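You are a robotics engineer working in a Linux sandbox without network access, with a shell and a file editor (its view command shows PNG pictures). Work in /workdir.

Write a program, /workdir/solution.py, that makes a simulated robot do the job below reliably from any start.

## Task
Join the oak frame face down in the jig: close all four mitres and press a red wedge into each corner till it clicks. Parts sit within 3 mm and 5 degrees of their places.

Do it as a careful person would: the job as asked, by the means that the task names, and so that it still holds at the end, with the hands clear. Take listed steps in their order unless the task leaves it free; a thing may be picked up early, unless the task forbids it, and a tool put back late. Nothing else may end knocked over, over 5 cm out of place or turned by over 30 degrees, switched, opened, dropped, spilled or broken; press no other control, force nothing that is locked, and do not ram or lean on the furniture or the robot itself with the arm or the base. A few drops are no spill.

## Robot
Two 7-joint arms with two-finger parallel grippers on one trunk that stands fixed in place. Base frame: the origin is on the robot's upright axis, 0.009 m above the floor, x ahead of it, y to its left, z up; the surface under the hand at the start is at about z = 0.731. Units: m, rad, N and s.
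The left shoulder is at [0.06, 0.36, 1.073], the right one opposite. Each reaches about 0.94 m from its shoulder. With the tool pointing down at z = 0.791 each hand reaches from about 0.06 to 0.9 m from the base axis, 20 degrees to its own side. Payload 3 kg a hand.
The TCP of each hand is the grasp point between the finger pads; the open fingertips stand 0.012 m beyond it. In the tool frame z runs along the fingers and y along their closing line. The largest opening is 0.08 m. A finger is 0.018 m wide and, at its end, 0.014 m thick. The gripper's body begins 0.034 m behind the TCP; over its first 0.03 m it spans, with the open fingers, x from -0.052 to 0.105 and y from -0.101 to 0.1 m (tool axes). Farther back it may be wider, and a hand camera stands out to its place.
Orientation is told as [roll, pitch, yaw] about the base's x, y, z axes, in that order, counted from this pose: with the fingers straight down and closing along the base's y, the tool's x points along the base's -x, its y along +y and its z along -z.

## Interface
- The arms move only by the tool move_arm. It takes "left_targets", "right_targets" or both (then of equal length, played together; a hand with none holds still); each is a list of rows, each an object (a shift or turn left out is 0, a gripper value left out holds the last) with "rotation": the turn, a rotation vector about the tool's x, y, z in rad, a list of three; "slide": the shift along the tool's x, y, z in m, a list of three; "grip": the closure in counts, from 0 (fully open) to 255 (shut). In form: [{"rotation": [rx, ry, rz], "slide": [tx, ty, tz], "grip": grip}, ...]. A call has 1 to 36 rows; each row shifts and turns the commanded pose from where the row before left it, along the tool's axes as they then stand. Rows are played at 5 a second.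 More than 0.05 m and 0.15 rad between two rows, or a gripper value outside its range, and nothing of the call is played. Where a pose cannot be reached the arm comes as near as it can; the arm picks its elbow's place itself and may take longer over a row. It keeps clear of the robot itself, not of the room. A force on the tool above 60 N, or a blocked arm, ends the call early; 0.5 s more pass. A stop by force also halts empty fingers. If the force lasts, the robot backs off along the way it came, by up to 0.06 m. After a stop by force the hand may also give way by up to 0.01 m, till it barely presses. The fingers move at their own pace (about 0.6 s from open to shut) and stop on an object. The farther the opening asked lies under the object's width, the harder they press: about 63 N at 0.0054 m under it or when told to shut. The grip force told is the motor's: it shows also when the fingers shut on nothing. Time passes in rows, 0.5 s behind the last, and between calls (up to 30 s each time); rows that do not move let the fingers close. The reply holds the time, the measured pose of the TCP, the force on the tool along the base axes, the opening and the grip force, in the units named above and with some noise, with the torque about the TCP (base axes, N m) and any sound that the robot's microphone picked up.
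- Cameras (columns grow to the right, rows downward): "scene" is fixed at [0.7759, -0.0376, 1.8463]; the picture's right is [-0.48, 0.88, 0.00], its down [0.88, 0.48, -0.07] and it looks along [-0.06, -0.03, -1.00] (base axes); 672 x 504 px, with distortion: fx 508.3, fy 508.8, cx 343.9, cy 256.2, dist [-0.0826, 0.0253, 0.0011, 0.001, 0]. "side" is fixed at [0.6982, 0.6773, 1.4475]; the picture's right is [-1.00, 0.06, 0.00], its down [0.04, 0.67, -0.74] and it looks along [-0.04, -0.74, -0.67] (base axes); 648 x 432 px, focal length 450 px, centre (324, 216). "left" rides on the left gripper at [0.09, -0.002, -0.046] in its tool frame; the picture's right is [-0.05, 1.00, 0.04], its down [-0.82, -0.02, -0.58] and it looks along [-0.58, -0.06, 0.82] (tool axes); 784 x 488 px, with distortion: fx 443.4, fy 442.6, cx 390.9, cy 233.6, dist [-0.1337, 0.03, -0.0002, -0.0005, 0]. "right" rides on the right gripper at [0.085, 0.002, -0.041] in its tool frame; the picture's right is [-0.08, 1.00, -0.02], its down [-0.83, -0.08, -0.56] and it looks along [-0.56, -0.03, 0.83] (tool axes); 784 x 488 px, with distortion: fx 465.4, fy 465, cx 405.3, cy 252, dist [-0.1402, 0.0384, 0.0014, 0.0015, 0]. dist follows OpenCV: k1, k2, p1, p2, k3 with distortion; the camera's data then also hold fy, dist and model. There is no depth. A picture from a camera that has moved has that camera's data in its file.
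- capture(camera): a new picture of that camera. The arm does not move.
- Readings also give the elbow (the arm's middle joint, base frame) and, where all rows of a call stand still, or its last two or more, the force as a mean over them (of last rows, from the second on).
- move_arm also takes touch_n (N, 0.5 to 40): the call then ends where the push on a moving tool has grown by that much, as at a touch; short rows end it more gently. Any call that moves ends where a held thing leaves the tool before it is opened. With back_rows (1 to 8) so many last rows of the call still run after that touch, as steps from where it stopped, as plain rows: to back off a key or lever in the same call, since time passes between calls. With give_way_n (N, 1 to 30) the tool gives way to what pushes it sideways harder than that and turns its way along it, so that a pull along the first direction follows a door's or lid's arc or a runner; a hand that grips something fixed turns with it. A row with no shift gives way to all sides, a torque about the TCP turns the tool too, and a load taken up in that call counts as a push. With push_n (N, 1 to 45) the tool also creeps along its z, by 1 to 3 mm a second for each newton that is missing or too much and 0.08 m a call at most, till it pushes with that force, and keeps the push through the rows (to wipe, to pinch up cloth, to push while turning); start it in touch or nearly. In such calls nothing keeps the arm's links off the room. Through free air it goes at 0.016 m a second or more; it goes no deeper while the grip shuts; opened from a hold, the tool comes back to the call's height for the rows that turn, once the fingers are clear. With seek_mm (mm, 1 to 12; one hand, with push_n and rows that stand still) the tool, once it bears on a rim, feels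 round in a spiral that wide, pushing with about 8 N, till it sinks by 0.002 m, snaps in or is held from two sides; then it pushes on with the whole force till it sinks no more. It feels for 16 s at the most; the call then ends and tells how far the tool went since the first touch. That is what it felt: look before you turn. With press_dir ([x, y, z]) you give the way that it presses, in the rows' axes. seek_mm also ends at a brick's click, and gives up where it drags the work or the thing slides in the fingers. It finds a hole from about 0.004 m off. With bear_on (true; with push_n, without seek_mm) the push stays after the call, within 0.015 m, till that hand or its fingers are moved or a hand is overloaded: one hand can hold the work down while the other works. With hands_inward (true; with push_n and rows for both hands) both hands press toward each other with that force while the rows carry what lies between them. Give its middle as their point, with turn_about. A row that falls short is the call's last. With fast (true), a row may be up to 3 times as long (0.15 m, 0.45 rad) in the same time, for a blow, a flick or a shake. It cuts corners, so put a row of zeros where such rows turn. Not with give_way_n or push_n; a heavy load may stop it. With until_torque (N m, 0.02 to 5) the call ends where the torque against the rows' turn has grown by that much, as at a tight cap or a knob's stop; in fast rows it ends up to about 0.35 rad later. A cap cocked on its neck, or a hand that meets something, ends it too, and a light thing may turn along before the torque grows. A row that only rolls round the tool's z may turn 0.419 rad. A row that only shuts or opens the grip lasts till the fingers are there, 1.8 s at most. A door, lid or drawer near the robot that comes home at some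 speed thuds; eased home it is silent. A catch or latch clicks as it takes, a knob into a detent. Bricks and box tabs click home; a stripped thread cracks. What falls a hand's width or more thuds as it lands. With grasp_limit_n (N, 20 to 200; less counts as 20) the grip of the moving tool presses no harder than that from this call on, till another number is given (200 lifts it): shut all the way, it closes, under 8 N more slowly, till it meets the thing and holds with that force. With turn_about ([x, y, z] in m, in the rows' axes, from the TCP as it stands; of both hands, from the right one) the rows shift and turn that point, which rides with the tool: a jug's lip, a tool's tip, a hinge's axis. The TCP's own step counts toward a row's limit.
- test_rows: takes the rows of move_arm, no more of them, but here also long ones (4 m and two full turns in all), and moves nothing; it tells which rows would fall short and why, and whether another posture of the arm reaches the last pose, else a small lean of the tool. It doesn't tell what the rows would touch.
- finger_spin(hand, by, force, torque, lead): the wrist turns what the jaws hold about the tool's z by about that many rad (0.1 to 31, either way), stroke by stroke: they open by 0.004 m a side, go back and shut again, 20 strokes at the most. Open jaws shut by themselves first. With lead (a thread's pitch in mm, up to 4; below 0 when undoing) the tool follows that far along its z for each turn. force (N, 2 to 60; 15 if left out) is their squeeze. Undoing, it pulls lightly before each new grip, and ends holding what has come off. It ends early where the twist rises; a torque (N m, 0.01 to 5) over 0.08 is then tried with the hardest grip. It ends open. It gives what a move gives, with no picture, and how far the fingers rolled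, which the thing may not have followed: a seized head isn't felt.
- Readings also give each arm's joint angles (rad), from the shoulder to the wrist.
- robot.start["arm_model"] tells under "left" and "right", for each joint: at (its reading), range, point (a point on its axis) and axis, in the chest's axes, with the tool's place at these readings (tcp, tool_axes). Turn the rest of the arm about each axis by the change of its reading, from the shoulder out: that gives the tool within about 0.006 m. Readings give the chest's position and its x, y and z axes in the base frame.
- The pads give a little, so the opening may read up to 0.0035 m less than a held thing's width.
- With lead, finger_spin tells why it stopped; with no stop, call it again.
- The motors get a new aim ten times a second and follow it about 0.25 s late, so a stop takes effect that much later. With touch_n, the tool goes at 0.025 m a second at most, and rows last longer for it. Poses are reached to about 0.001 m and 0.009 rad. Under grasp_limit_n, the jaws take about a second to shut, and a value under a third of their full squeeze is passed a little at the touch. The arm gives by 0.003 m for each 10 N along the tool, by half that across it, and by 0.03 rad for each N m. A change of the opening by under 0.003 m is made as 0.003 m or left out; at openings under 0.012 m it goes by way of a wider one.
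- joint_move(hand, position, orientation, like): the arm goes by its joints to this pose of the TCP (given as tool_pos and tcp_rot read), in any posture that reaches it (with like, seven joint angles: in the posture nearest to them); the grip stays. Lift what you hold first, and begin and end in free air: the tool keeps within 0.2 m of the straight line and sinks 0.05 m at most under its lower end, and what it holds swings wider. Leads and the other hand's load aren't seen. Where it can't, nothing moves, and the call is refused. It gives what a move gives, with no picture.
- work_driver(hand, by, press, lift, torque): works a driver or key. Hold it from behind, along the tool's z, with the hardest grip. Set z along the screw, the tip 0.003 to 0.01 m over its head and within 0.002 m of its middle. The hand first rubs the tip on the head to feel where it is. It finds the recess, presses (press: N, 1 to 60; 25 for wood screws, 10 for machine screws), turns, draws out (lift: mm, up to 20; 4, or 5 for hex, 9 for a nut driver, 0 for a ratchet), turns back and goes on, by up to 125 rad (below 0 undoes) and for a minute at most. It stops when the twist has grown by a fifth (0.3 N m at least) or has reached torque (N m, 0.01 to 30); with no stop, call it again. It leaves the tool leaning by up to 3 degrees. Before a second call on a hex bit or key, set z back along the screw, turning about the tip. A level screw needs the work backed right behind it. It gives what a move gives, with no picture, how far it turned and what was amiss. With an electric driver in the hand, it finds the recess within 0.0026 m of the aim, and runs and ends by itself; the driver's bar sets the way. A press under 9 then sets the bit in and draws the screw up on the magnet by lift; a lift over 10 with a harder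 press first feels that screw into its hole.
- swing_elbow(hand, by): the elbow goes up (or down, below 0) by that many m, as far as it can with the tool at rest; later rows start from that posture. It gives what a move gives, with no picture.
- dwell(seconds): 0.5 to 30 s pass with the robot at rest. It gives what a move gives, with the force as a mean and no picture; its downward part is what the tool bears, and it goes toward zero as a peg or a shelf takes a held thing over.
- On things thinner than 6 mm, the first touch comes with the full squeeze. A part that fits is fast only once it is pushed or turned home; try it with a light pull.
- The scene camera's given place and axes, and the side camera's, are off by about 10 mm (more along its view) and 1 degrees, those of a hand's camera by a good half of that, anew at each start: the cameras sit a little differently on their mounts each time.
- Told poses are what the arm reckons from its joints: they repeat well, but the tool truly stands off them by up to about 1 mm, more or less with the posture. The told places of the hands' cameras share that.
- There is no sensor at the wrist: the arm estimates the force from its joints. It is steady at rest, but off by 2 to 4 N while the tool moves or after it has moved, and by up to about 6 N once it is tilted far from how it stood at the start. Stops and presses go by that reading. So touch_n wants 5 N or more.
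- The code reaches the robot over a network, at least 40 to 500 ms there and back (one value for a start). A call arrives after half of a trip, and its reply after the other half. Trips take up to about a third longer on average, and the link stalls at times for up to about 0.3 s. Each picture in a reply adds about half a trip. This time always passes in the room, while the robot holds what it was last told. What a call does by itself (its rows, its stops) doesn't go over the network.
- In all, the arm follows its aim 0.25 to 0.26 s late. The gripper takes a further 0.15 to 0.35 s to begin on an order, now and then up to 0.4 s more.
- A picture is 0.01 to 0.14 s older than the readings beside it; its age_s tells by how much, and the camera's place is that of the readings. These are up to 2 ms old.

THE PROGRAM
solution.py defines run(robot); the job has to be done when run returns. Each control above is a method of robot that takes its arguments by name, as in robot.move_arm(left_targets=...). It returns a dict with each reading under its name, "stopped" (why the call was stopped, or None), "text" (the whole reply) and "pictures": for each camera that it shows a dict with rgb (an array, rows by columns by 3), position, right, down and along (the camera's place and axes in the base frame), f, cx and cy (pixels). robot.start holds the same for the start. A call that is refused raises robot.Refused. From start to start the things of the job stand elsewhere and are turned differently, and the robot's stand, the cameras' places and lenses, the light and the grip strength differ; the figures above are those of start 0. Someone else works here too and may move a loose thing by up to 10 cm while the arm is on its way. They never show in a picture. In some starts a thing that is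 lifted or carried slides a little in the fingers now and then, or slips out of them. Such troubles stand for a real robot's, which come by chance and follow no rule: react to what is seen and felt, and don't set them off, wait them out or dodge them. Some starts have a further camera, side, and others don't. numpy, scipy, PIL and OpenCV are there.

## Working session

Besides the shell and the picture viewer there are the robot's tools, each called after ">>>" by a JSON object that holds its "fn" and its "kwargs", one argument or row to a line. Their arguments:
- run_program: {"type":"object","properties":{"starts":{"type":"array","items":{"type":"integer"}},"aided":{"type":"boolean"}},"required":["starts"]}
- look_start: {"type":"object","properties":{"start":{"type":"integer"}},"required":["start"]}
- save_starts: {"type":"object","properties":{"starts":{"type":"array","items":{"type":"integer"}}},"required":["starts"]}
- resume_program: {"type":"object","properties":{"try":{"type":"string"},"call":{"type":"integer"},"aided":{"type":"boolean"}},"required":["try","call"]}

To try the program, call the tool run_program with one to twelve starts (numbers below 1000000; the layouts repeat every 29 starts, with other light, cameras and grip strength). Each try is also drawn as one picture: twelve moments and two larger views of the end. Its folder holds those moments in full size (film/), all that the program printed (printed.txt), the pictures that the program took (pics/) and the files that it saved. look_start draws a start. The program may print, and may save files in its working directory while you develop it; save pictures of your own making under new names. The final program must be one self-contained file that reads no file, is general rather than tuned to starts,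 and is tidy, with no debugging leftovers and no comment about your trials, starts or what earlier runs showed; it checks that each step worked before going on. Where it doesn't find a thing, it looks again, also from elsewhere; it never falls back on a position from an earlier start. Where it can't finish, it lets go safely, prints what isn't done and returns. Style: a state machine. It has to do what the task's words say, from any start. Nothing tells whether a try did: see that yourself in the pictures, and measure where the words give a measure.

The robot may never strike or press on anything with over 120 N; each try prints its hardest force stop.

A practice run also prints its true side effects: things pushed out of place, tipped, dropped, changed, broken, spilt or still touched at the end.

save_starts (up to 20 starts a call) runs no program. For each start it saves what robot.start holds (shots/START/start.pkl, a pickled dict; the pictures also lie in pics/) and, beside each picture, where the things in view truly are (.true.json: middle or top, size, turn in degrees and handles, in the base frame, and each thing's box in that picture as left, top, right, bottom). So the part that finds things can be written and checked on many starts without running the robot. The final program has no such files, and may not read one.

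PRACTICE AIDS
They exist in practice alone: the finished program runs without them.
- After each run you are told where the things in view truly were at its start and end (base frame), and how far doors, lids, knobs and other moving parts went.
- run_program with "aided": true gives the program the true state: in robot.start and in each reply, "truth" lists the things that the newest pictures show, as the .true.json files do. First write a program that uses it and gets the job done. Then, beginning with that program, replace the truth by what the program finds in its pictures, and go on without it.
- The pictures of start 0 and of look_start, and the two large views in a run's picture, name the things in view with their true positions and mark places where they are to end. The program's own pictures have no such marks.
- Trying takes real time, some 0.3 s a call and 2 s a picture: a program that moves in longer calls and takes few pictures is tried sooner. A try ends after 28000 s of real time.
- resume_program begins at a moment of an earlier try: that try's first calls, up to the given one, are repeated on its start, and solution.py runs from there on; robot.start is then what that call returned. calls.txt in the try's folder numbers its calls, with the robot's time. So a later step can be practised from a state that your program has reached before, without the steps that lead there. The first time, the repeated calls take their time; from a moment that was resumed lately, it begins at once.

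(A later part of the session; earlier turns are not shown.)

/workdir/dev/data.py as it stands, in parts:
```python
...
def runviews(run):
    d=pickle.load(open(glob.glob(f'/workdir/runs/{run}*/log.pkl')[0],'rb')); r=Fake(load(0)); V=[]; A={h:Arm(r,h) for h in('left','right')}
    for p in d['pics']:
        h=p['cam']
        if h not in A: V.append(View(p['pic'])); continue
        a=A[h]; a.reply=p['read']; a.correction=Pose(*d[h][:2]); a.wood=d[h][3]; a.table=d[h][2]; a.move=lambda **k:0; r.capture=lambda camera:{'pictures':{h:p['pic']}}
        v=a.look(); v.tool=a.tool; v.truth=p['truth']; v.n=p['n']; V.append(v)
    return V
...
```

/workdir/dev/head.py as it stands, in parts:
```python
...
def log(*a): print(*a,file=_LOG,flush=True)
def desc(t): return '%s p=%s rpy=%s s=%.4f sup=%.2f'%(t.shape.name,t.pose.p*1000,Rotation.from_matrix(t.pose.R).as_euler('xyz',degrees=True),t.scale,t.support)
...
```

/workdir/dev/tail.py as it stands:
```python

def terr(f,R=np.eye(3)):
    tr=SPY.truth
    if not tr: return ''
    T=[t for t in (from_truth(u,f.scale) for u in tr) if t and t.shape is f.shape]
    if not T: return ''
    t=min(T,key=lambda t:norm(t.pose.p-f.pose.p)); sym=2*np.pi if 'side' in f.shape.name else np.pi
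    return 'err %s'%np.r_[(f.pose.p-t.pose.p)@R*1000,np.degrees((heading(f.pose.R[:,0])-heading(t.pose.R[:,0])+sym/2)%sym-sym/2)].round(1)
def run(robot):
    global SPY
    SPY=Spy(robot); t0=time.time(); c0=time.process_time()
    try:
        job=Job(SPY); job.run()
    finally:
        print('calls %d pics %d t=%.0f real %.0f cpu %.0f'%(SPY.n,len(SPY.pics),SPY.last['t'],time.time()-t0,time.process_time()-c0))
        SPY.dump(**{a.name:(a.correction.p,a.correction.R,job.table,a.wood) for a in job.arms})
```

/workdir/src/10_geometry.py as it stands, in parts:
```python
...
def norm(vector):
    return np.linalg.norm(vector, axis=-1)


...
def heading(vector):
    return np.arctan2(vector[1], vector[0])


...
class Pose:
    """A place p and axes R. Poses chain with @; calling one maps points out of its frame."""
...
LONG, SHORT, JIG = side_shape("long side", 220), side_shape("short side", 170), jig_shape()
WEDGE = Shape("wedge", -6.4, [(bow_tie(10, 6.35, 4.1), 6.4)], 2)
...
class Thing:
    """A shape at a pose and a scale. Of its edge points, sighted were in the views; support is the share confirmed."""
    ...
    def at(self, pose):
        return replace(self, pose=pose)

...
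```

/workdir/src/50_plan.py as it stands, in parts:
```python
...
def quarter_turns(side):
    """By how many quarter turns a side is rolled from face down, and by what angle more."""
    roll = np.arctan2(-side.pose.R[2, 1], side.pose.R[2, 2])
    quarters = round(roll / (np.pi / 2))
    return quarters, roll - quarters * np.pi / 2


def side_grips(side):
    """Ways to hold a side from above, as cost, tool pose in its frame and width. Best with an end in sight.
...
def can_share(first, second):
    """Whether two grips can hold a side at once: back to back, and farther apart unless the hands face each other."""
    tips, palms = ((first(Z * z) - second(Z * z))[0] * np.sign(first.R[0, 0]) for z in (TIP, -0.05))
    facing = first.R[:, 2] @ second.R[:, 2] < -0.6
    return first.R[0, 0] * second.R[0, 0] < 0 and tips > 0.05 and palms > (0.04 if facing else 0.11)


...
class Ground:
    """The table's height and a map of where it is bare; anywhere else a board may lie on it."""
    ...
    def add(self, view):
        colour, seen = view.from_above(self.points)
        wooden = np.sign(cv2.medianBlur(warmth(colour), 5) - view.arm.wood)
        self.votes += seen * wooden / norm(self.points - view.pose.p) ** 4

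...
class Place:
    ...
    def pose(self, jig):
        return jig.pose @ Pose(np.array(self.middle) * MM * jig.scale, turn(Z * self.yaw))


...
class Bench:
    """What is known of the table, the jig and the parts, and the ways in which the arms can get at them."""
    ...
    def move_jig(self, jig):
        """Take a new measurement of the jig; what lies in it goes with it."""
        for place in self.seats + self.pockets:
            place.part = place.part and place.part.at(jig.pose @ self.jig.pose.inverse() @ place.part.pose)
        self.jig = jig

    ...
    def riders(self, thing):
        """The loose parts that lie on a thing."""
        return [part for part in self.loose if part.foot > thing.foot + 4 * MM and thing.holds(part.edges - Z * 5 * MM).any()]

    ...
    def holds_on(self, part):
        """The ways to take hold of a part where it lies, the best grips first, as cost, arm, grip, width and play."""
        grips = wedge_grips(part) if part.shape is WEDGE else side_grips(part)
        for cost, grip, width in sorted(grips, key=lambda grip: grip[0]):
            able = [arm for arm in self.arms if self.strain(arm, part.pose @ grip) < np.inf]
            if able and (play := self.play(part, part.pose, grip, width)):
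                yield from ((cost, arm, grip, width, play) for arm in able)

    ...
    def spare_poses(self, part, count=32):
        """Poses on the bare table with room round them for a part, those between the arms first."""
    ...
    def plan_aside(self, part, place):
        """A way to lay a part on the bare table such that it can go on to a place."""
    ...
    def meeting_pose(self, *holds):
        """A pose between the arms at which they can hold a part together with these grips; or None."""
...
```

```bash
cd /workdir && cat dev/lg.sh dev/mk.sh dev/x4.py dev/pics.py; dev/lg.sh 026_start4 200 | tail -70
```

```text
#!/bin/bash
# lg.sh RUN : compact story of a log
grep -n -v '^  #' /workdir/runs/$1/log.txt | grep -vE ':(== (choose|sight_place|survey|pick|recover|lay_side|start_wedge|feel_wedge|press_wedge)|   (jig|seat|pocket|mouth|hover|lowered)|calib|jig guess|wedge 0)' | sed -E 's/ s=[0-9.]+//g; s/  +/ /g; s/\[ /[/g; s/(\.[0-9])[0-9]/\1/g' | cut -c1-${2:-170}
#!/bin/bash
# mk.sh dev | final
cd /workdir
if [ "$1" = final ]; then cat src/*.py | grep -v '# DEV$' > solution.py; else cat src/*.py dev/head.py dev/tail.py > solution.py; fi
python -m py_compile solution.py && wc -l solution.py
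class Job(Job):
    count=0
    def choose(self):
        if all(s.home for s in self.bench.seats): return self.leave
        return super().choose()
    def lay_side(self):
        b=self.bench; c=self.carry; arm=c.arm
        rng=self.rng=getattr(self,'rng',None) or np.random.default_rng(int(abs(b.jig.pose.p[1])*1e5))
        if self.count>sum(s.home for s in b.seats): return super().lay_side()
        self.count+=1
        for _ in range(40):
            roll=rng.choice([0,.5,-.5,.95,-.95,1.3,-1.3])
            pose=self.place.pose(b.jig)@Pose([rng.uniform(-.04,.04),rng.uniform(-.055,-.01),.05],turn(Z*(rng.normal()*.25+np.pi*rng.integers(2)))@turn(X*roll))
            if arm.slack(pose@c.grip)>.02: break
        else: return super().lay_side()
        self.go(arm,pose@c.grip); v=turn(Z*rng.uniform(0,7))@X*.02
        a=arm.aim; arm.move(a.moved(-v)); arm.move(a.moved(v),gap=OPEN,step=.021,rest=2); self.holding=False
        arm.move(arm.aim@Pose(-Z*.04)); self.focus=pose.p
        log('DROP',roll)
        return self.recover
# python pics.py RUN idx... [-c cols] [-s scale] -> view/p.png
import sys,argparse
from common import *
ap=argparse.ArgumentParser(); ap.add_argument('run'); ap.add_argument('idx',nargs='+',type=int); ap.add_argument('-c',type=int,default=2); ap.add_argument('-s',type=float,default=1); ap.add_argument('-b',nargs=4,type=int); ap.add_argument('-o',default='p')
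a=ap.parse_args()
d=pickle.load(open(glob.glob('/workdir/runs/%s*/log.pkl'%a.run)[0],'rb'))['pics']
ims=[]
for i in a.idx:
    im=np.array(d[i]['pic']['rgb'])
    if a.b: im=im[a.b[1]:a.b[3],a.b[0]:a.b[2]]
    im=cv2.resize(im,None,fx=a.s,fy=a.s,interpolation=cv2.INTER_CUBIC if a.s>1 else cv2.INTER_AREA)
    cv2.putText(im,str(i),(4,18),0,.6,(0,255,255),2); ims.append(im)
save(a.o,tile(ims,a.c)); print(len(d))
100: adopt short side p=[753.2 -391.7 768.9] rpy=[-0. 0. 5.9] sup=0.7 err [0.2 -0.7 -0. -0. ]
107: adopt short side p=[697.8 -287.2 769.2] rpy=[-0. 0. -171.3] sup=0.8 err [-0.2 -0.3 0.3 -0.4]
116: adopt wedge p=[541.1 -444.0 764.0] rpy=[-0. 0. 87.5] sup=0.7 err [0.2 -0.1 -0.9 -0.4]
124: adopt wedge p=[560.3 -354.1 764.0] rpy=[-0. -0. 82.8] sup=0.7 err [0.4 -0.1 -1. -0.2]
132: adopt wedge p=[706.6 -233.8 764.5] rpy=[-0. -0. 160.2] sup=0.7 err [-0.4 0.1 -0.5 -0.8]
141: adopt wedge p=[555.0 -223.3 764.2] rpy=[-0. 0. 18.2] sup=0.6 err [0. -0.3 -0.8 0.2]
156: adopt long side p=[515.4 293.7 769.4] rpy=[0. -0. 1.0] sup=0.7 err [0.4 -0.3 0.5 0. ]
157: adopt long side p=[557. 202.5 769.9] rpy=[0. -0. 29.0] sup=0.7 err [0. -0.4 1. 0.1]
161: plan right short side p=[697.8 -287.2 769.2] rpy=[-0. 0. -171.3] sup=0.8 grip [-14.0 -3.2 12. ] [0. -0. 0.] [37.2 37.2] short side p=[0. 0. 0.] rpy=[0. 0. 0.] sup=0.8
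183:DROP 1.3
206: adopt short side p=[902.5 -42.6 759.0] rpy=[179.9 0. -73.0] sup=0.6 err [0.6 -0.7 0.1 -0. ]
210: plan right short side p=[753.2 -391.7 768.9] rpy=[-0. 0. 5.9] sup=0.7 grip [-14.0 -3.2 12. ] [0. -0. 0.] [37.2 37.2] short side p=[0. 0. 0.] rpy=[0. 0. 0.] sup=0.7
228: held 0.6 [-0.0 -0.4 -0.1] [-0.1 0.0 -0.1] err [0.7 0.1 -0.3 0.4]
234: pushed [-0.0 -1.4 0.1] 2.41101166842701
261: plan left long side p=[515.4 293.7 769.4] rpy=[0. -0. 1.0] sup=0.7 grip [45.0 -3.2 12. ] [0. -0. 0.] [37.2 37.2] long side p=[0. 0. 0.] rpy=[0. 0. 0.] sup=0.7
281:DROP 0.0
307: adopt long side p=[618.7 36.3 779.5 ] rpy=[-2.2 -4.5 15.1] sup=0.7 err [-0.3 -0.7 0.5 0.1]
324: plan left long side p=[618.7 36.3 779.5 ] rpy=[-2.2 -4.5 15.1] sup=0.7 grip [-28.1 -3.2 12. ] [0. -0. 0.] [37.2 37.2] long side p=[0. 0. 0.] rpy=[0. 0. 0.] sup=0.7
348: held 0.6 [0.1 -0.1 -0.6] [1.4 -0.2 -0.3] err [0.2 0.2 -1.1 -0.3]
354: pushed [0.1 -1.6 0.1] 2.111011668426995
372: plan left long side p=[557. 202.5 769.9] rpy=[0. -0. 29.0] sup=0.7 grip [28.1 -3.2 12. ] [0. -0. 0.] [37.2 37.2] long side p=[0. 0. 0.] rpy=[0. 0. 0.] sup=0.7
393:DROP 0.9
421: adopt long side p=[653.0 -166.3 775.3] rpy=[83.0 -4.1 148.5] sup=0.6 err [0. -0.4 0.3 -0.4]
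423:!! no long side is in sight and within reach
446: adopt long side p=[653.1 -166.4 775.3] rpy=[83.2 -4.1 148.5] sup=0.6 err [0.1 -0.5 0.3 -0.5]
455: adopt wedge p=[706.9 -234.2 763.4] rpy=[-0. -0. 161.4] sup=0.7 err [-0. -0.2 -1.6 0.4]
463: adopt wedge p=[560.7 -354.1 763.9] rpy=[0. 0. 82.4] sup=0.7 err [0.8 -0.2 -1.1 -0.5]
472: adopt wedge p=[555.1 -223.3 764.8] rpy=[-0. 0. 18.6] sup=0.6 err [0.1 -0.4 -0.1 0.6]
485: adopt wedge p=[541.6 -444.6 764.2] rpy=[0. 0. 87.4] sup=0.7 err [0.7 -0.6 -0.8 -0.5]
557: adopt short side p=[902.4 -42.7 758.9] rpy=[179.9 0. -73.0] sup=0.6 err [0.5 -0.7 -0. -0. ]
559:!! no long side is in sight and within reach
585: adopt long side p=[653.2 -166.3 775.1] rpy=[82.9 -4.3 148.5] sup=0.7 err [0.2 -0.3 0.1 -0.5]
594: adopt wedge p=[541.2 -444.2 764.1] rpy=[-0. 0. 87.4] sup=0.7 err [0.2 -0.3 -0.8 -0.5]
603: adopt wedge p=[706.8 -234.1 763.9] rpy=[0. -0. 160.4] sup=0.7 err [-0.2 -0.1 -1.1 -0.6]
612: adopt wedge p=[555.0 -223.2 763.8] rpy=[-0. 0. 17.6] sup=0.7 err [0. -0.3 -1.2 -0.3]
620: adopt wedge p=[560.3 -354.0 764.1] rpy=[-0. -0. 82.9] sup=0.7 err [0.4 -0. -0.9 -0. ]
640: adopt long side p=[616.8 30.7 799.6] rpy=[85.0 0.4 -3.5] sup=0.4 err [1.9 7.8 27.7 -179.6]
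701: adopt short side p=[665.6 -172.0 805.6] rpy=[90.5 6.7 -31.6] sup=0.5 err [-31.4 -127. 33.6 -117.6]
704: plan right short side p=[665.6 -172.0 805.6] rpy=[90.5 6.7 -31.6] sup=0.5 grip [0. 8.2 0. ] [-90. -0. 0.] [30.6 30.6] short side p=[430.7 0. 766.1] rpy=[90. 0. 90.] sup=0.5
718:!! the fingers missed the short side
812:!! no long side is in sight and within reach
839: adopt long side p=[653.1 -166.3 775.3] rpy=[83.1 -4.0 148.5] sup=0.6 err [0.1 -0.3 0.3 -0.5]
848: adopt wedge p=[707.0 -234.2 763.6] rpy=[0. -0. 161.3] sup=0.7 err [0. -0.2 -1.3 0.3]
856: adopt wedge p=[560.6 -354.2 763.5] rpy=[0. 0. 83.4] sup=0.7 err [0.7 -0.2 -1.4 0.4]
865: adopt wedge p=[555.4 -223.4 764.0] rpy=[-0. -0. 17.2] sup=0.6 err [0.4 -0.4 -1. -0.8]
878: adopt wedge p=[541.5 -444.3 764.5] rpy=[0. 0. 86.7] sup=0.7 err [0.5 -0.4 -0.5 -1.2]
965: adopt short side p=[902.5 -42.7 759.0] rpy=[179.9 0. -73.0] sup=0.6 err [0.5 -0.7 0.1 -0.1]
967:!! no long side is in sight and within reach
993: adopt long side p=[653.1 -165.9 775.0] rpy=[82.9 -4.1 148.5] sup=0.7 err [0.1 0. 0.1 -0.5]
1002: adopt wedge p=[541.2 -444.1 763.8] rpy=[-0. 0. 87.3] sup=0.7 err [0.3 -0.2 -1.1 -0.6]
1010: adopt wedge p=[560.2 -353.9 763.7] rpy=[0. 0. 82.9] sup=0.7 err [0.2 0. -1.2 -0.1]
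1018: adopt wedge p=[706.8 -233.9 764.0] rpy=[0. -0. 160.6] sup=0.7 err [-0.2 0. -1. -0.4]
1027: adopt wedge p=[555.1 -223.2 764.0] rpy=[-0. 0. 17.5] sup=0.7 err [0.1 -0.2 -1. -0.4]
1145:!! no long side is in sight and within reach
1173: adopt long side p=[653.0 -166.3 775.4] rpy=[83.0 -4.0 148.5] sup=0.6 err [0.1 -0.3 0.5 -0.5]
1182: adopt wedge p=[706.9 -234.2 763.9] rpy=[0. -0. 161.4] sup=0.7 err [-0.1 -0.2 -1.1 0.4]
1190: adopt wedge p=[560.6 -354.2 764.4] rpy=[0. 0. 83.2] sup=0.7 err [0.6 -0.2 -0.6 0.3]
1199: adopt wedge p=[555.4 -223.3 763.8] rpy=[-0. 0. 17.7] sup=0.7 err [0.5 -0.4 -1.2 -0.2]
1212: adopt wedge p=[541.4 -444.4 763.6] rpy=[0. 0. 87.6] sup=0.7 err [0.4 -0.4 -1.3 -0.3]
1269: adopt long side p=[613.8 28.1 798.7] rpy=[93.7 -1.4 -3.5] sup=0.5 err [-1.2 5.2 26.7 -179.5]
1286: adopt short side p=[902.3 -42.7 758.8] rpy=[179.9 0. -73.0] sup=0.6 err [0.4 -0.7 -0.1 -0. ]
1288:!! no long side is in sight and within reach
1314: adopt long side p=[653.0 -166.0 775.0] rpy=[82.9 -4.2 148.5] sup=0.7 err [0.1 -0.1 0.1 -0.5]
1323: adopt wedge p=[541.3 -444.1 764.4] rpy=[-0. 0. 87.7] sup=0.7 err [0.4 -0.2 -0.5 -0.3]
1331: adopt wedge p=[560.2 -354.2 763.8] rpy=[-0. 0. 82.9] sup=0.7 err [0.3 -0.2 -1.1 -0.1]
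1339: adopt wedge p=[706.7 -234.0 763.6] rpy=[-0. -0. 160.4] sup=0.7 err [-0.3 -0. -1.3 -0.6]
1348: adopt wedge p=[555.0 -223.3 763.9] rpy=[-0. -0. 18.0] sup=0.7 err [0.1 -0.4 -1.1 0. ]
1426: adopt short side p=[902.6 -42.6 759.4] rpy=[179.9 0. -73.0] sup=0.6 err [0.6 -0.6 0.4 -0. ]
1428:== check_frame
1440:== leave
```

```bash
cd /workdir && cat dev/z8.py dev/z4.py dev/common.py dev/head.py dev/tail.py; ls runs/026_start4 runs/026_start4/film | head -30; dev/lg.sh 026_start14 200 | tail -50
```

```text
from z4 import *
D=pickle.load(open('drops.pkl','rb')); T=pickle.load(open('drops_true.pkl','rb'))
for k,(d,(p,R)) in enumerate(zip(D,T)):
    if d['t']['tilt']<9: continue
    tr={(u['name'],tuple(u['centre'])):u for q in d['pics'] for u in q['truth']}.values(); sc=d['sc']
    b=bench_for(0); J=[u for u in tr if 'jig' in u['name']]
    if not J: J=[dict(name='jig',centre=[.571,-.202,.744],yaw=13)]
    b.jig=from_truth(J[0],sc); g=b.ground=Ground(b.jig.foot); g.votes[:]=1
    for t in tr:
        if 'board' in t['name']:
            q=Pose(t['centre'],turn(Z*np.radians(t['yaw']))).local(g.points); g.votes[(abs(q[...,:2])<np.array(t['size'][:2])/2).all(-1)]=-1
    side=Thing(LONG if 'long' in d['t']['name'] else SHORT,Pose(p,R),sc)
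    b.loose=[side]+[from_truth(u,sc) for u in tr if ('oak' in u['name'] or 'wedge' in u['name']) and norm(u['centre']-p)>.01]
    t0=time.time(); c=b.plan_aside(side,[s for s in b.seats if s.shape is side.shape][0]); print(k,d['t']['tilt'],'%.1fs'%(time.time()-t0),end=' ')
    if not c:
        H=list(b.holds_on(side)); S=list(side_grips(side.at(Pose()))); P=[(h,s) for h in H for s in S if can_share(h[2],s[1])]
        print(None,len(H),len(P),[(s.p[:2],round(np.degrees(heading(s.R[:,0])))) for s in b.spare_poses(side)][::6],b.jig.pose.p,p)
        if P:
            h,s2=P[0]; holds=((h[1],h[2]),([a for a in b.arms if a is not h[1]][0],s2[1]))
            across=unit(sum(-arm.side*grip.R[:,2] for arm,grip in holds)); along=unit(X-across*across[0])
            for spin in (0,90,180,270):
                pose=Pose([.55,0,.91],turn(Y*np.radians(spin))@[along,across,np.cross(along,across)]); print('  ',spin,[np.r_[a.posture(pose@g),a.slack(pose@g)] for a,g in holds])
        continue
    print(c.arm.name,c.grip.p*1000,np.degrees(yaw_and_lean((side.pose@c.grip).R)[1]).round(),round((c.gaps[0]-c.width)*500,1),end=' ')
    if c.onward:
        o=c.onward; print('->',o.grip.p*1000,c.goal.R[:,0],o.goal.p[:2])
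        for a,g in((c.arm,c.grip),(o.arm,o.grip)):
            t=c.goal.moved(Z*.045)@g; q=a.joints(t); print('    ',a.name,t.R[:,2],q,a.chain(q)[0].differs(t,.001,.01),a.chain(q)[1])
    else: print()
from data import *
import sys
def bench_for(s):
    F=Fake(load(s)); arms=[Arm(F,'left'),Arm(F,'right')]; T=truth(s)
    names={}
    for cam in ('left','right','side'):
        try: T+=[t for t in truth(s,cam) if all(t['centre']!=u['centre'] for u in T)]
        except FileNotFoundError: pass
    j=[t for t in T if 'jig' in t['name']][0]; sc=j['size'][0]/.26; jig=from_truth(j,sc)
    g=Ground(jig.foot); g.votes[:]=1
    for t in T:
        if 'board' in t['name']:
            q=Pose(t['centre'],turn(Z*np.radians(t['yaw']))).local(g.points); g.votes[(abs(q[...,:2])<np.array(t['size'][:2])/2).all(-1)]=-1
    b=Bench(arms,g); b.move_jig(jig)
    b.loose=[from_truth(t,sc) for t in T if 'oak' in t['name'] or 'wedge' in t['name']]
    return b
if __name__=='__main__':
    b=bench_for(0); far=max(b.loose,key=lambda p:p.pose.p[0]); b.loose=[p for p in b.loose if p.shape is not LONG]
    t=time.time(); print(desc(far),b.can_lift(far)); r=b.plan_shove(far); print(time.time()-t); print(r and (r[0].name,r[1].p,r[2].p,np.degrees(yaw_and_lean(r[1].R)[1]),r[0].slack(r[1])))
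    for s in (3,6,12,13,8,28):
        b=bench_for(s); b.loose=[]
        for seat in b.seats: seat.part=Thing(seat.shape,seat.pose(b.jig),b.jig.scale); seat.home=True
        for seat in b.seats:
            t=time.time(); c=b.plan_aside(seat.part,seat); out=[s,seat.middle[:2],c and (c.arm.name,c.goal.p[:2])]
            if c:
                side=seat.part.at(c.goal); b.loose=[side]; lib.is_red=lambda *a:True
                for w in wedges_in(side):
                    w=w.at(w.pose@FLIP); b.loose=[side,w]; out.append(len(b.riders(side)))
                    for k in range(4):
                        d=b.plan_aside(w,b.pockets[0]); out.append(d and round(d.goal.R[2,2],1))
                        if not d or d.goal.R[2,2]>.7: break
                        R=d.goal.R; k=abs(R[2]).argmax(); u=R[:,k]*np.sign(R[2,k]); w.pose=Pose([*d.goal.p[:2],b.ground.height+.0064],turn(unit(np.cross(u,Z))*np.arccos(min(1,u[2])))@R)
                b.loose=[]
            print(*out,'%.1fs'%(time.time()-t))
import pickle, json, glob, os, numpy as np, cv2
def load(s):
    d=pickle.load(open(f'/workdir/shots/{s}/start.pkl','rb'))
    return d
def truth(s,cam='scene'):
    return json.load(open(f'/workdir/shots/{s}/pics/000_{cam}.true.json'))['things']
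def save(name,rgb):
    cv2.imwrite('/workdir/view/'+name+'.png', np.ascontiguousarray(rgb[...,::-1]) if rgb.ndim==3 else rgb)
def tile(ims,cols):
    h=max(i.shape[0] for i in ims); w=max(i.shape[1] for i in ims)
    rows=(len(ims)+cols-1)//cols
    out=np.zeros((rows*h,cols*w,3),np.uint8)
    for k,i in enumerate(ims):
        if i.ndim==2: i=np.dstack([i]*3)
        out[k//cols*h:k//cols*h+i.shape[0],k%cols*w:k%cols*w+i.shape[1]]=i
    return out
import pickle, time
np.set_printoptions(suppress=True,linewidth=220,precision=2)
_LOG=open('log.txt','w')
def log(*a): print(*a,file=_LOG,flush=True)
def desc(t): return '%s p=%s rpy=%s s=%.4f sup=%.2f'%(t.shape.name,t.pose.p*1000,Rotation.from_matrix(t.pose.R).as_euler('xyz',degrees=True),t.scale,t.support)
def from_truth(t,scale):
    n=t['name']; yaw=np.radians(t['yaw'])
    if 'jig' in n: return Thing(JIG,Pose(np.array(t['centre'])+[0,0,.001],turn(Z*yaw)),scale)
    if 'wedge' in n: return Thing(WEDGE,Pose(t['centre'],turn(Z*(yaw+np.pi/4))),scale)
    if 'oak' in n: return Thing(LONG if 'long' in n else SHORT,Pose(t['centre'],turn(Z*yaw)),scale)
class Spy:
    def __init__(s,r): s.r=r; s.start=r.start; s.Refused=r.Refused; s.pics=[]; s.n=0; s.last=r.start; s.truth=r.start.get('truth')
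    def __getattr__(s,k):
        f=getattr(s.r,k)
        def call(**kw):
            d=f(**kw); s.n+=1
            if 'truth' in d: s.truth=d['truth']
            if k=='capture':
                s.pics.append(dict(n=s.n,cam=kw['camera'],pic=d['pictures'][kw['camera']],truth=d.get('truth'),read={a:b for a,b in s.last.items() if a not in('pictures','truth','arm_model')}))
                log('  #%d capture %s -> pic %d'%(s.n,kw['camera'],len(s.pics)-1))
            elif 't' in d:
                s.last=d
                h='left' if 'left_targets' in kw or kw.get('hand')=='left' else 'right'
                ex={a:b for a,b in d.items() if (a not in s.r.start or a=='heard') and 'allow' not in a and 'mean' not in a and a!='truth' and 'stopped' not in a}
                log('  #%d t=%.1f %s %s'%(s.n,d['t'],k[:4],h[0]),len(kw.get(h+'_targets',())),{a:b for a,b in kw.items() if 'targets' not in a and k!='joint_move'} or '','p',np.array(d[h+'_tool_pos'])*1000,'r',np.degrees(d[h+'_tcp_rot']),'F',d.get(h+'_mean force',d[h+'_contact_force']),'E',np.round(np.array(d[h+'_elbow'])*1000),'gap %.1f %.0fN'%(d[h+'_finger_gap']*1000,d[h+'_finger_force']),(d['stopped'] or '').replace('the force on the tool changed by as much as was asked; the commanded pose now lies on the row\'s line, as far along as the tool got','TOUCH'),ex or '')
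            else: log('  #%d'%s.n,k,d.get('text'))
            return d
        return call
    def dump(s,**extra): pickle.dump(dict(pics=s.pics,**extra),open('log.pkl','wb'))

def terr(f,R=np.eye(3)):
    tr=SPY.truth
    if not tr: return ''
    T=[t for t in (from_truth(u,f.scale) for u in tr) if t and t.shape is f.shape]
    if not T: return ''
    t=min(T,key=lambda t:norm(t.pose.p-f.pose.p)); sym=2*np.pi if 'side' in f.shape.name else np.pi
    return 'err %s'%np.r_[(f.pose.p-t.pose.p)@R*1000,np.degrees((heading(f.pose.R[:,0])-heading(t.pose.R[:,0])+sym/2)%sym-sym/2)].round(1)
def run(robot):
    global SPY
    SPY=Spy(robot); t0=time.time(); c0=time.process_time()
    try:
        job=Job(SPY); job.run()
    finally:
        print('calls %d pics %d t=%.0f real %.0f cpu %.0f'%(SPY.n,len(SPY.pics),SPY.last['t'],time.time()-t0,time.process_time()-c0))
        SPY.dump(**{a.name:(a.correction.p,a.correction.R,job.table,a.wood) for a in job.arms})
runs/026_start4:
calls.txt
film
film.png
log.pkl
log.txt
pics
printed.txt
solution.py

runs/026_start4/film:
00_0s.png
01_42s.png
02_90s.png
03_181s.png
04_297s.png
05_479s.png
06_879s.png
07_1096s.png
08_1383s.png
09_1718s.png
10_2122s.png
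11_2517s.png
216: adopt long side p=[809.3 -47.3 760.7] rpy=[-0. -0. 104.2] sup=0.5 err [0.3 -0.4 0.7 0.3]
220: plan left long side p=[653.7 276.8 770.1] rpy=[0. -0. -61.9] sup=0.7 grip [54.3 -3.6 14.6] [0. 24.6 -0. ] [39.8 39.8] long side p=[0. 0. 0.] rpy=[0. 0. 0.] sup=0.7
239: held 0.4 [0.1 0.0 -0.1] [-0.1 0.4 0.1] err [0.2 0.5 -0. 0.4]
245: pushed [-0.1 -1.4 0.3] 2.58574512068584
275: plan right short side p=[754.3 -440.2 769.8 ] rpy=[0. -0. -10.1] sup=0.7 grip [15.4 -3.6 12. ] [0. -0. 0.] [39.8 39.8] short side p=[0. 0. 0.] rpy=[0. 0. 0.] sup=0.7
294:DROP 0.5
319: adopt short side p=[642.4 83.0 767.6] rpy=[90. 0. -175.1] sup=0.5 err [0.4 -1.9 -0.3 -0.1]
323: plan right short side p=[810.0 -282.3 769.1] rpy=[0. 0. 32.4] sup=0.6 grip [-15.4 -3.6 12. ] [0. -0. 0.] [39.8 39.8] short side p=[0. 0. 0.] rpy=[0. 0. 0.] sup=0.6
341: held 0.6 [-0.3 -0.1 -0.5] [0.3 0.0 -0.0] err [0.2 1.3 0.6 0.3]
347: pushed [-0.3 -1.6 0.3 ] 2.48574512068655
361: plan left long side p=[809.3 -47.3 760.7] rpy=[-0. -0. 104.2] sup=0.5 grip [52.6 -3.6 17.6] [0. 16.0 -0. ] [39.8 39.8] long side p=[491.7 -150. 760.2] rpy=[0. 0. 90.] sup=0.5
377:== lay_aside
384: held 0.5 [0.2 0.1 0.0] [0.0 0.0 0.3] err [0.1 -0.2 -0.7 0. ]
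422: adopt long side p=[491.9 -151.3 760.5] rpy=[-0. -0. 89.6] sup=0.5 err [-0. -1.3 0.5 -0.4]
426: plan right long side p=[491.9 -151.3 760.5] rpy=[-0. -0. 89.6] sup=0.5 grip [-29.1 -3.6 13.1] [0. 8.0 -0. ] [39.8 39.8] long side p=[0. 0. 0.] rpy=[0. 0. 0.] sup=0.5
433:!! the long side is not where it was
459: adopt long side p=[530.6 -215.7 760.3] rpy=[-0. -0. 90.2] sup=0.4 err [-0.4 -0.8 0.3 0.2]
463: plan right long side p=[530.6 -215.7 760.3] rpy=[-0. -0. 90.2] sup=0.4 grip [-29.1 -3.6 13.1] [0. 8.0 -0. ] [39.8 39.8] long side p=[0. 0. 0.] rpy=[0. 0. 0.] sup=0.4
481:DROP -1.3
504: adopt long side p=[621.3 -130.7 782.4] rpy=[-1.0 3.4 94.5] sup=0.6 err [0.3 -1.8 0.4 -0.4]
508: plan right long side p=[621.3 -130.7 782.4] rpy=[-1.0 3.4 94.5] sup=0.6 grip [-29.1 -3.6 13.1] [0. 8.0 -0. ] [39.8 39.8] long side p=[0. 0. 0.] rpy=[0. 0. 0.] sup=0.6
527: held 0.5 [0.0 0.0 -0.2] [-0.2 0.5 -0.3] err [-0.8 0. 0.7 -0.3]
528: SLID
534: pushed [0.1 -1.7 -0.3] 2.685745120686992
548:!! no short side is in sight and within reach
572: adopt wedge p=[697.3 -343.0 764.0] rpy=[-0. -0. 41.5] sup=0.6 err [-0.6 -1. 0.1 -0.5]
580: adopt wedge p=[623.1 -430.7 764.1] rpy=[-0. 0. 118.7] sup=0.6 err [0.1 -0.7 0.1 -0.3]
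594: adopt wedge p=[704.4 -479.4 763.6] rpy=[0. 0. 141.6] sup=0.6 err [-0.5 -0.4 -0.3 0.6]
602: adopt wedge p=[643.9 -475.5 763.5] rpy=[-0. 0. 169.6] sup=0.6 err [-1. -0.5 -0.4 -0.4]
619: adopt short side p=[642.1 84.9 768.0] rpy=[90. 0. -175.0] sup=0.5 err [0.1 -0. 0.1 -0. ]
621:!! no short side is in sight and within reach
645: adopt short side p=[642.0 84.8 768.3] rpy=[90. 0. -175.0] sup=0.6 err [0.1 -0.1 0.3 -0. ]
658: adopt wedge p=[697.4 -342.9 764.0] rpy=[-0. -0. 41.3] sup=0.6 err [-0.5 -1. 0.1 -0.6]
672: adopt wedge p=[644.0 -475.4 763.4] rpy=[-0. 0. 169.4] sup=0.7 err [-0.9 -0.4 -0.6 -0.5]
680: adopt wedge p=[704.7 -479.5 763.5] rpy=[0. 0. 141.6] sup=0.6 err [-0.3 -0.5 -0.5 0.6]
688: adopt wedge p=[622.9 -430.8 763.8] rpy=[0. 0. 119.3] sup=0.6 err [-0.1 -0.9 -0.1 0.4]
690:!! no short side is in sight and within reach
718: adopt short side p=[642.1 84.8 768.2] rpy=[90. 0. -175.0] sup=0.5 err [0.1 -0.2 0.2 -0. ]
731: adopt wedge p=[697.4 -343.0 763.4] rpy=[-0. -0. 41.3] sup=0.6 err [-0.6 -1. -0.5 -0.6]
739: adopt wedge p=[622.9 -430.8 763.9 ] rpy=[-0. 0. 118.4] sup=0.7 err [-0. -0.8 -0.1 -0.6]
753: adopt wedge p=[704.3 -479.4 763.3 ] rpy=[0. 0. 141.7] sup=0.6 err [-0.6 -0.4 -0.7 0.8]
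761: adopt wedge p=[643.9 -475.4 763.5] rpy=[-0. 0. 169.6] sup=0.7 err [-1.1 -0.5 -0.4 -0.4]
763:!! no short side is in sight and within reach
792: adopt short side p=[642.1 85.0 768.5] rpy=[90. 0. -175.0] sup=0.6 err [0.2 0. 0.5 -0. ]
805: adopt wedge p=[697.3 -342.9 764.2 ] rpy=[-0. -0. 41.3] sup=0.6 err [-0.7 -0.9 0.2 -0.6]
813: adopt wedge p=[622.9 -430.8 763.9] rpy=[-0. 0. 118.5] sup=0.6 err [-0.1 -0.8 -0.1 -0.4]
827: adopt wedge p=[704.4 -479.5 763.4] rpy=[-0. 0. 141.0] sup=0.6 err [-0.5 -0.5 -0.6 0.1]
835: adopt wedge p=[644.0 -475.3 763.7] rpy=[-0. 0. 169.4] sup=0.7 err [-0.9 -0.4 -0.2 -0.6]
837:== check_frame
850:== leave
```

```bash
cd /workdir && sed -n 405,423p runs/026_start4/log.txt | grep capture; sed -n 630,646p runs/026_start14/log.txt | grep capture; cat dev/data.py; cat dev/lib.py | head -20
```

```text
  #325 capture right -> pic 66
  #329 capture right -> pic 67
  #332 capture right -> pic 68
  #484 capture left -> pic 105
  #488 capture left -> pic 106
  #491 capture left -> pic 107
from lib import *
import time
STARTS=[0,3,6,8,12,19,24,26,28,45,49,52]
class Fake:
    def __init__(s,st): s.start=st
def dataset(s):
    d=pickle.load(open(f'/workdir/runs/011_start{s}/log.pkl','rb')); G={}
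    r=Fake(load(0))
    for i,p in enumerate(d['pics']):
        h=p['cam']
        if h=='scene': G['scene']=[View(p['pic'])]; continue
        a=Arm(r,h); a.reply=p['read']; a.correction=Pose(*d[h][:2]); a.move=lambda **k:0; r.capture=lambda camera:{'pictures':{h:p['pic']}}
        v=a.look(); v.cam=h
        G.setdefault(d['tags'][i],[]).append(v)
    tr=d['pics'][0]['truth']; sc=tr[0]['size'][0]/.26
    T=[from_truth(t,sc) for t in tr if 'board' not in t['name']]
    for t,u in zip(T,tr): t.tilt=u['tilt']
    return G,T,(d['left'][2]+d['right'][2])/2,sc
def err(f,t,sym=2*np.pi):
    return np.r_[(f.pose.p-t.pose.p)*1000,np.degrees((heading(f.pose.R[:,0])-heading(t.pose.R[:,0])+sym/2)%sym-sym/2)]
import lib
lib.log=lambda *a:None
def runviews(run):
    d=pickle.load(open(glob.glob(f'/workdir/runs/{run}*/log.pkl')[0],'rb')); r=Fake(load(0)); V=[]; A={h:Arm(r,h) for h in('left','right')}
    for p in d['pics']:
        h=p['cam']
        if h not in A: V.append(View(p['pic'])); continue
        a=A[h]; a.reply=p['read']; a.correction=Pose(*d[h][:2]); a.wood=d[h][3]; a.table=d[h][2]; a.move=lambda **k:0; r.capture=lambda camera:{'pictures':{h:p['pic']}}
        v=a.look(); v.tool=a.tool; v.truth=p['truth']; v.n=p['n']; V.append(v)
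    return V
def drops(name='drops'):
    r=Fake(load(0)); out=[]
    for x in pickle.load(open(f'/workdir/dev/{name}.pkl','rb')):
        V=[]
        for p in x['pics']:
            h=p['cam']; a=Arm(r,h); a.reply=p['read']; a.correction=Pose(*x[h][:2]); a.wood=x[h][3]; a.table=x[h][2]; a.move=lambda **k:0; r.capture=lambda camera:{'pictures':{h:p['pic']}}
            v=a.look(); v.truth=p['truth']; V.append(v)
        out.append((x['t'],x['sc'],V))
    return out
import glob
from common import *
np.set_printoptions(suppress=True,linewidth=200,precision=2)
for _f in sorted(glob.glob('/workdir/src/[0-9]*.py')): exec(compile(open(_f).read(),_f,'exec'))
def draw(view,things,zoom=2,crop=None,col=(0,255,255)):
    im=cv2.resize(np.clip(view.rgb,0,255).astype(np.uint8),None,fx=zoom,fy=zoom,interpolation=cv2.INTER_CUBIC)
    for t in things:
        P=t.place(t.shape.points)
        sight=P+t.shape.outward@t.pose.R.T*.3*MM
        sight=sight+np.geomspace(.7*MM,.06,20)[:,None,None]*unit(view.pose.p-P)
        uv=(view.project(P[~t.holds(sight).any(0)])+.5)*zoom-.5
        for u in uv: cv2.circle(im,tuple(np.round(u*16).astype(int)),14,col,-1,cv2.LINE_AA,4)
    if crop is not None:
        c=(view.project(crop[0])*zoom).astype(int); r=crop[1]
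        im=cv2.getRectSubPix(im,(2*r,2*r),(float(c[0]),float(c[1])))
    return im
def desc(t): return '%s p=%s rpy=%s s=%.4f sup=%.2f'%(t.shape.name,t.pose.p*1000,Rotation.from_matrix(t.pose.R).as_euler('xyz',degrees=True),t.scale,t.support)
def from_truth(t,scale):
    n=t['name']; yaw=np.radians(t['yaw'])
    if 'jig' in n: return Thing(JIG,Pose(np.array(t['centre'])+[0,0,.001],turn(Z*yaw)),scale)
```

```bash
cd /workdir/dev && export OMP_NUM_THREADS=1 OPENBLAS_NUM_THREADS=1; python pics.py 026_start4 66 67 -o p1; python pics.py 026_start14 105 106 -o p2; python -c "
import cv2,numpy as np
cv2.imwrite('/workdir/view/p.png',np.vstack([cv2.imread('/workdir/view/p1.png'),cv2.imread('/workdir/view/p2.png')]))"
```

```text
270
147
```

View /workdir/view/p.png

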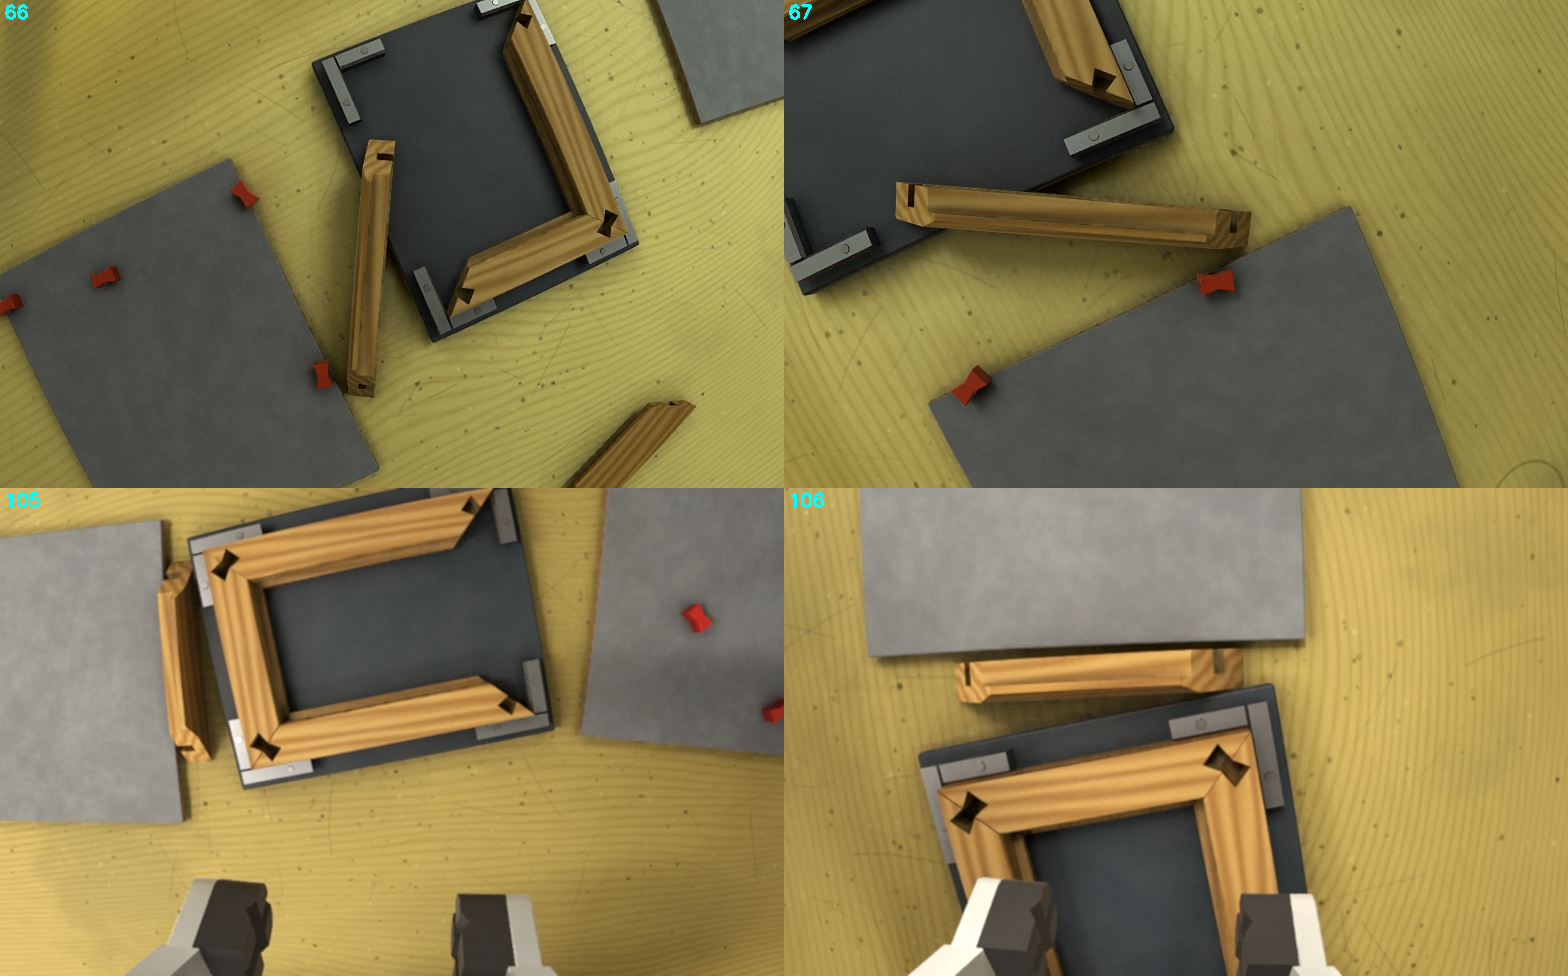

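```bash
cd /workdir/dev && export OMP_NUM_THREADS=1 OPENBLAS_NUM_THREADS=1; cat > z9.py <<'EOF'
# rebuild a bench from a run's log up to a line
from z4 import *
import re
def parse(line):
    m=re.search(r'(long side|short side|wedge|jig) p=\[([^\]]*)\] rpy=\[([^\]]*)\] s=([0-9.]+)',line)
    sh={'long side':LONG,'short side':SHORT,'wedge':WEDGE,'jig':JIG}[m[1]]
    return Thing(sh,Pose(np.array(m[2].split(),float)/1000,Rotation.from_euler('xyz',np.array(m[3].split(),float),degrees=True).as_matrix()),float(m[4]))
def bench_at(run,upto):
    L=open(f'/workdir/runs/{run}/log.txt').read().split('\n')[:upto]
    V=runviews(run); npic=max(int(l.split()[-1]) for l in L if 'capture' in l)
    V=[v for v in V[:npic+1] if v.arm]; arms=[next(v.arm for v in V if v.arm.name==n) for n in('left','right')]
    b=Bench(arms,Ground(arms[0].table))
    for v in V: b.ground.add(v)
    for l in L:
        if l.startswith('   jig '):
            b.move_jig(parse(l))
            for s in b.seats: s.part=None; s.home=False
            J=b.jig
        if l.startswith('   adopt'): b.loose.append(parse(l))
        if l.startswith('   plan'):
            t=parse(l); b.loose=[p for p in b.loose if norm(p.pose.p-t.pose.p)>.001]
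        if l.startswith('!! no '): b.loose=[]
    tr={(u['name'],tuple(u['centre'])):u for v in V[-12:] for u in v.truth or ()}.values()
    for s in b.seats:
        if any('oak' in u['name'] and norm(s.pose(b.jig).p-u['centre'])<.005 for u in tr): s.part=Thing(s.shape,s.pose(b.jig),b.jig.scale); s.home=True
    return b
if __name__=='__main__':
  for run,upto in(('026_start4',422),('026_start14',547)):
    b=bench_at(run,upto); print(desc(b.jig),[s.home for s in b.seats])
    for side in b.loose:
        if side.shape is WEDGE: continue
        print(desc(side),quarter_turns(side),len(b.riders(side)))
        H=list(b.holds_on(side)); S=list(side_grips(side.at(Pose()))); P=[(h,s) for h in H for s in S if can_share(h[2],s[1])]
        print(len(H),len(P),[(*s.p[:2].round(2),round(np.degrees(heading(s.R[:,0])))) for s in b.spare_poses(side)][::3])
        t=time.time(); c=b.plan_aside(side,[s for s in b.seats if s.shape is side.shape][0]); print(c and (c.arm.name,c.goal.p,c.onward and c.onward.goal.p),time.time()-t)
        print(sum(bool(b.meeting_pose((h[1],h[2]),([a for a in b.arms if a is not h[1]][0],s[1]))) for h,s in P[::5]))
EOF
python z9.py 2>&1 | cut -c1-600
```

```text
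jig p=[611.15 -40.52 763.15] rpy=[  0.06   0.09 176.4 ] s=0.9379 sup=0.00 [True, False, False, True]
short side p=[902.58 -42.67 759.06] rpy=[179.98   0.   -73.04] s=0.9379 sup=0.00 (-2, np.float64(0.0003490658503988442)) 0
0 0 [(np.float64(0.43), np.float64(0.0), 90), (np.float64(0.43), np.float64(-0.03), -90), (np.float64(0.43), np.float64(-0.06), 90), (np.float64(0.43), np.float64(0.06), -90), (np.float64(0.4), np.float64(0.0), -90), (np.float64(0.4), np.float64(0.03), 90), (np.float64(0.43), np.float64(-0.09), -90), (np.float64(0.4), np.float64(-0.06), 90), (np.float64(0.4), np.float64(0.06), -90), (np.float64(0.52), np.float64(0.12), 0), (np.float64(0.46), np.float64(0.12), 180)]
None 0.1268010139465332
0
long side p=[ 653.03 -166.35  775.34] rpy=[ 83.03  -4.16 148.56] s=0.9379 sup=0.00 (-1, np.float64(0.12164944886400475)) 0
220 156 [(np.float64(0.43), np.float64(0.0), 90), (np.float64(0.43), np.float64(-0.03), -90), (np.float64(0.43), np.float64(-0.06), 90), (np.float64(0.43), np.float64(0.06), -90), (np.float64(0.4), np.float64(0.0), -90), (np.float64(0.4), np.float64(0.03), 90), (np.float64(0.43), np.float64(-0.09), -90), (np.float64(0.4), np.float64(0.06), 90), (np.float64(0.49), np.float64(0.12), 180), (np.float64(0.46), np.float64(0.12), 180), (np.float64(0.55), np.float64(0.12), 0)]
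None 17.22044539451599
32
jig p=[671.46 -72.03 763.47] rpy=[  0.03   0.03 103.46] s=1.0277 sup=0.00 [True, True, True, False]
short side p=[642.45  83.06 767.67] rpy=[  90.      0.   -175.12] s=1.0277 sup=0.00 (-1, np.float64(0.0)) 0
240 106 [(np.float64(0.49), np.float64(0.0), -90), (np.float64(0.46), np.float64(0.0), -90), (np.float64(0.49), np.float64(-0.06), -90), (np.float64(0.46), np.float64(-0.06), 90), (np.float64(0.43), np.float64(-0.03), -90), (np.float64(0.49), np.float64(-0.09), 90), (np.float64(0.43), np.float64(-0.06), -90), (np.float64(0.46), np.float64(-0.09), 90), (np.float64(0.43), np.float64(-0.09), -90), (np.float64(0.49), np.float64(-0.12), 90), (np.float64(0.46), np.float64(-0.12), -90)]
None 15.697948455810547
22
```

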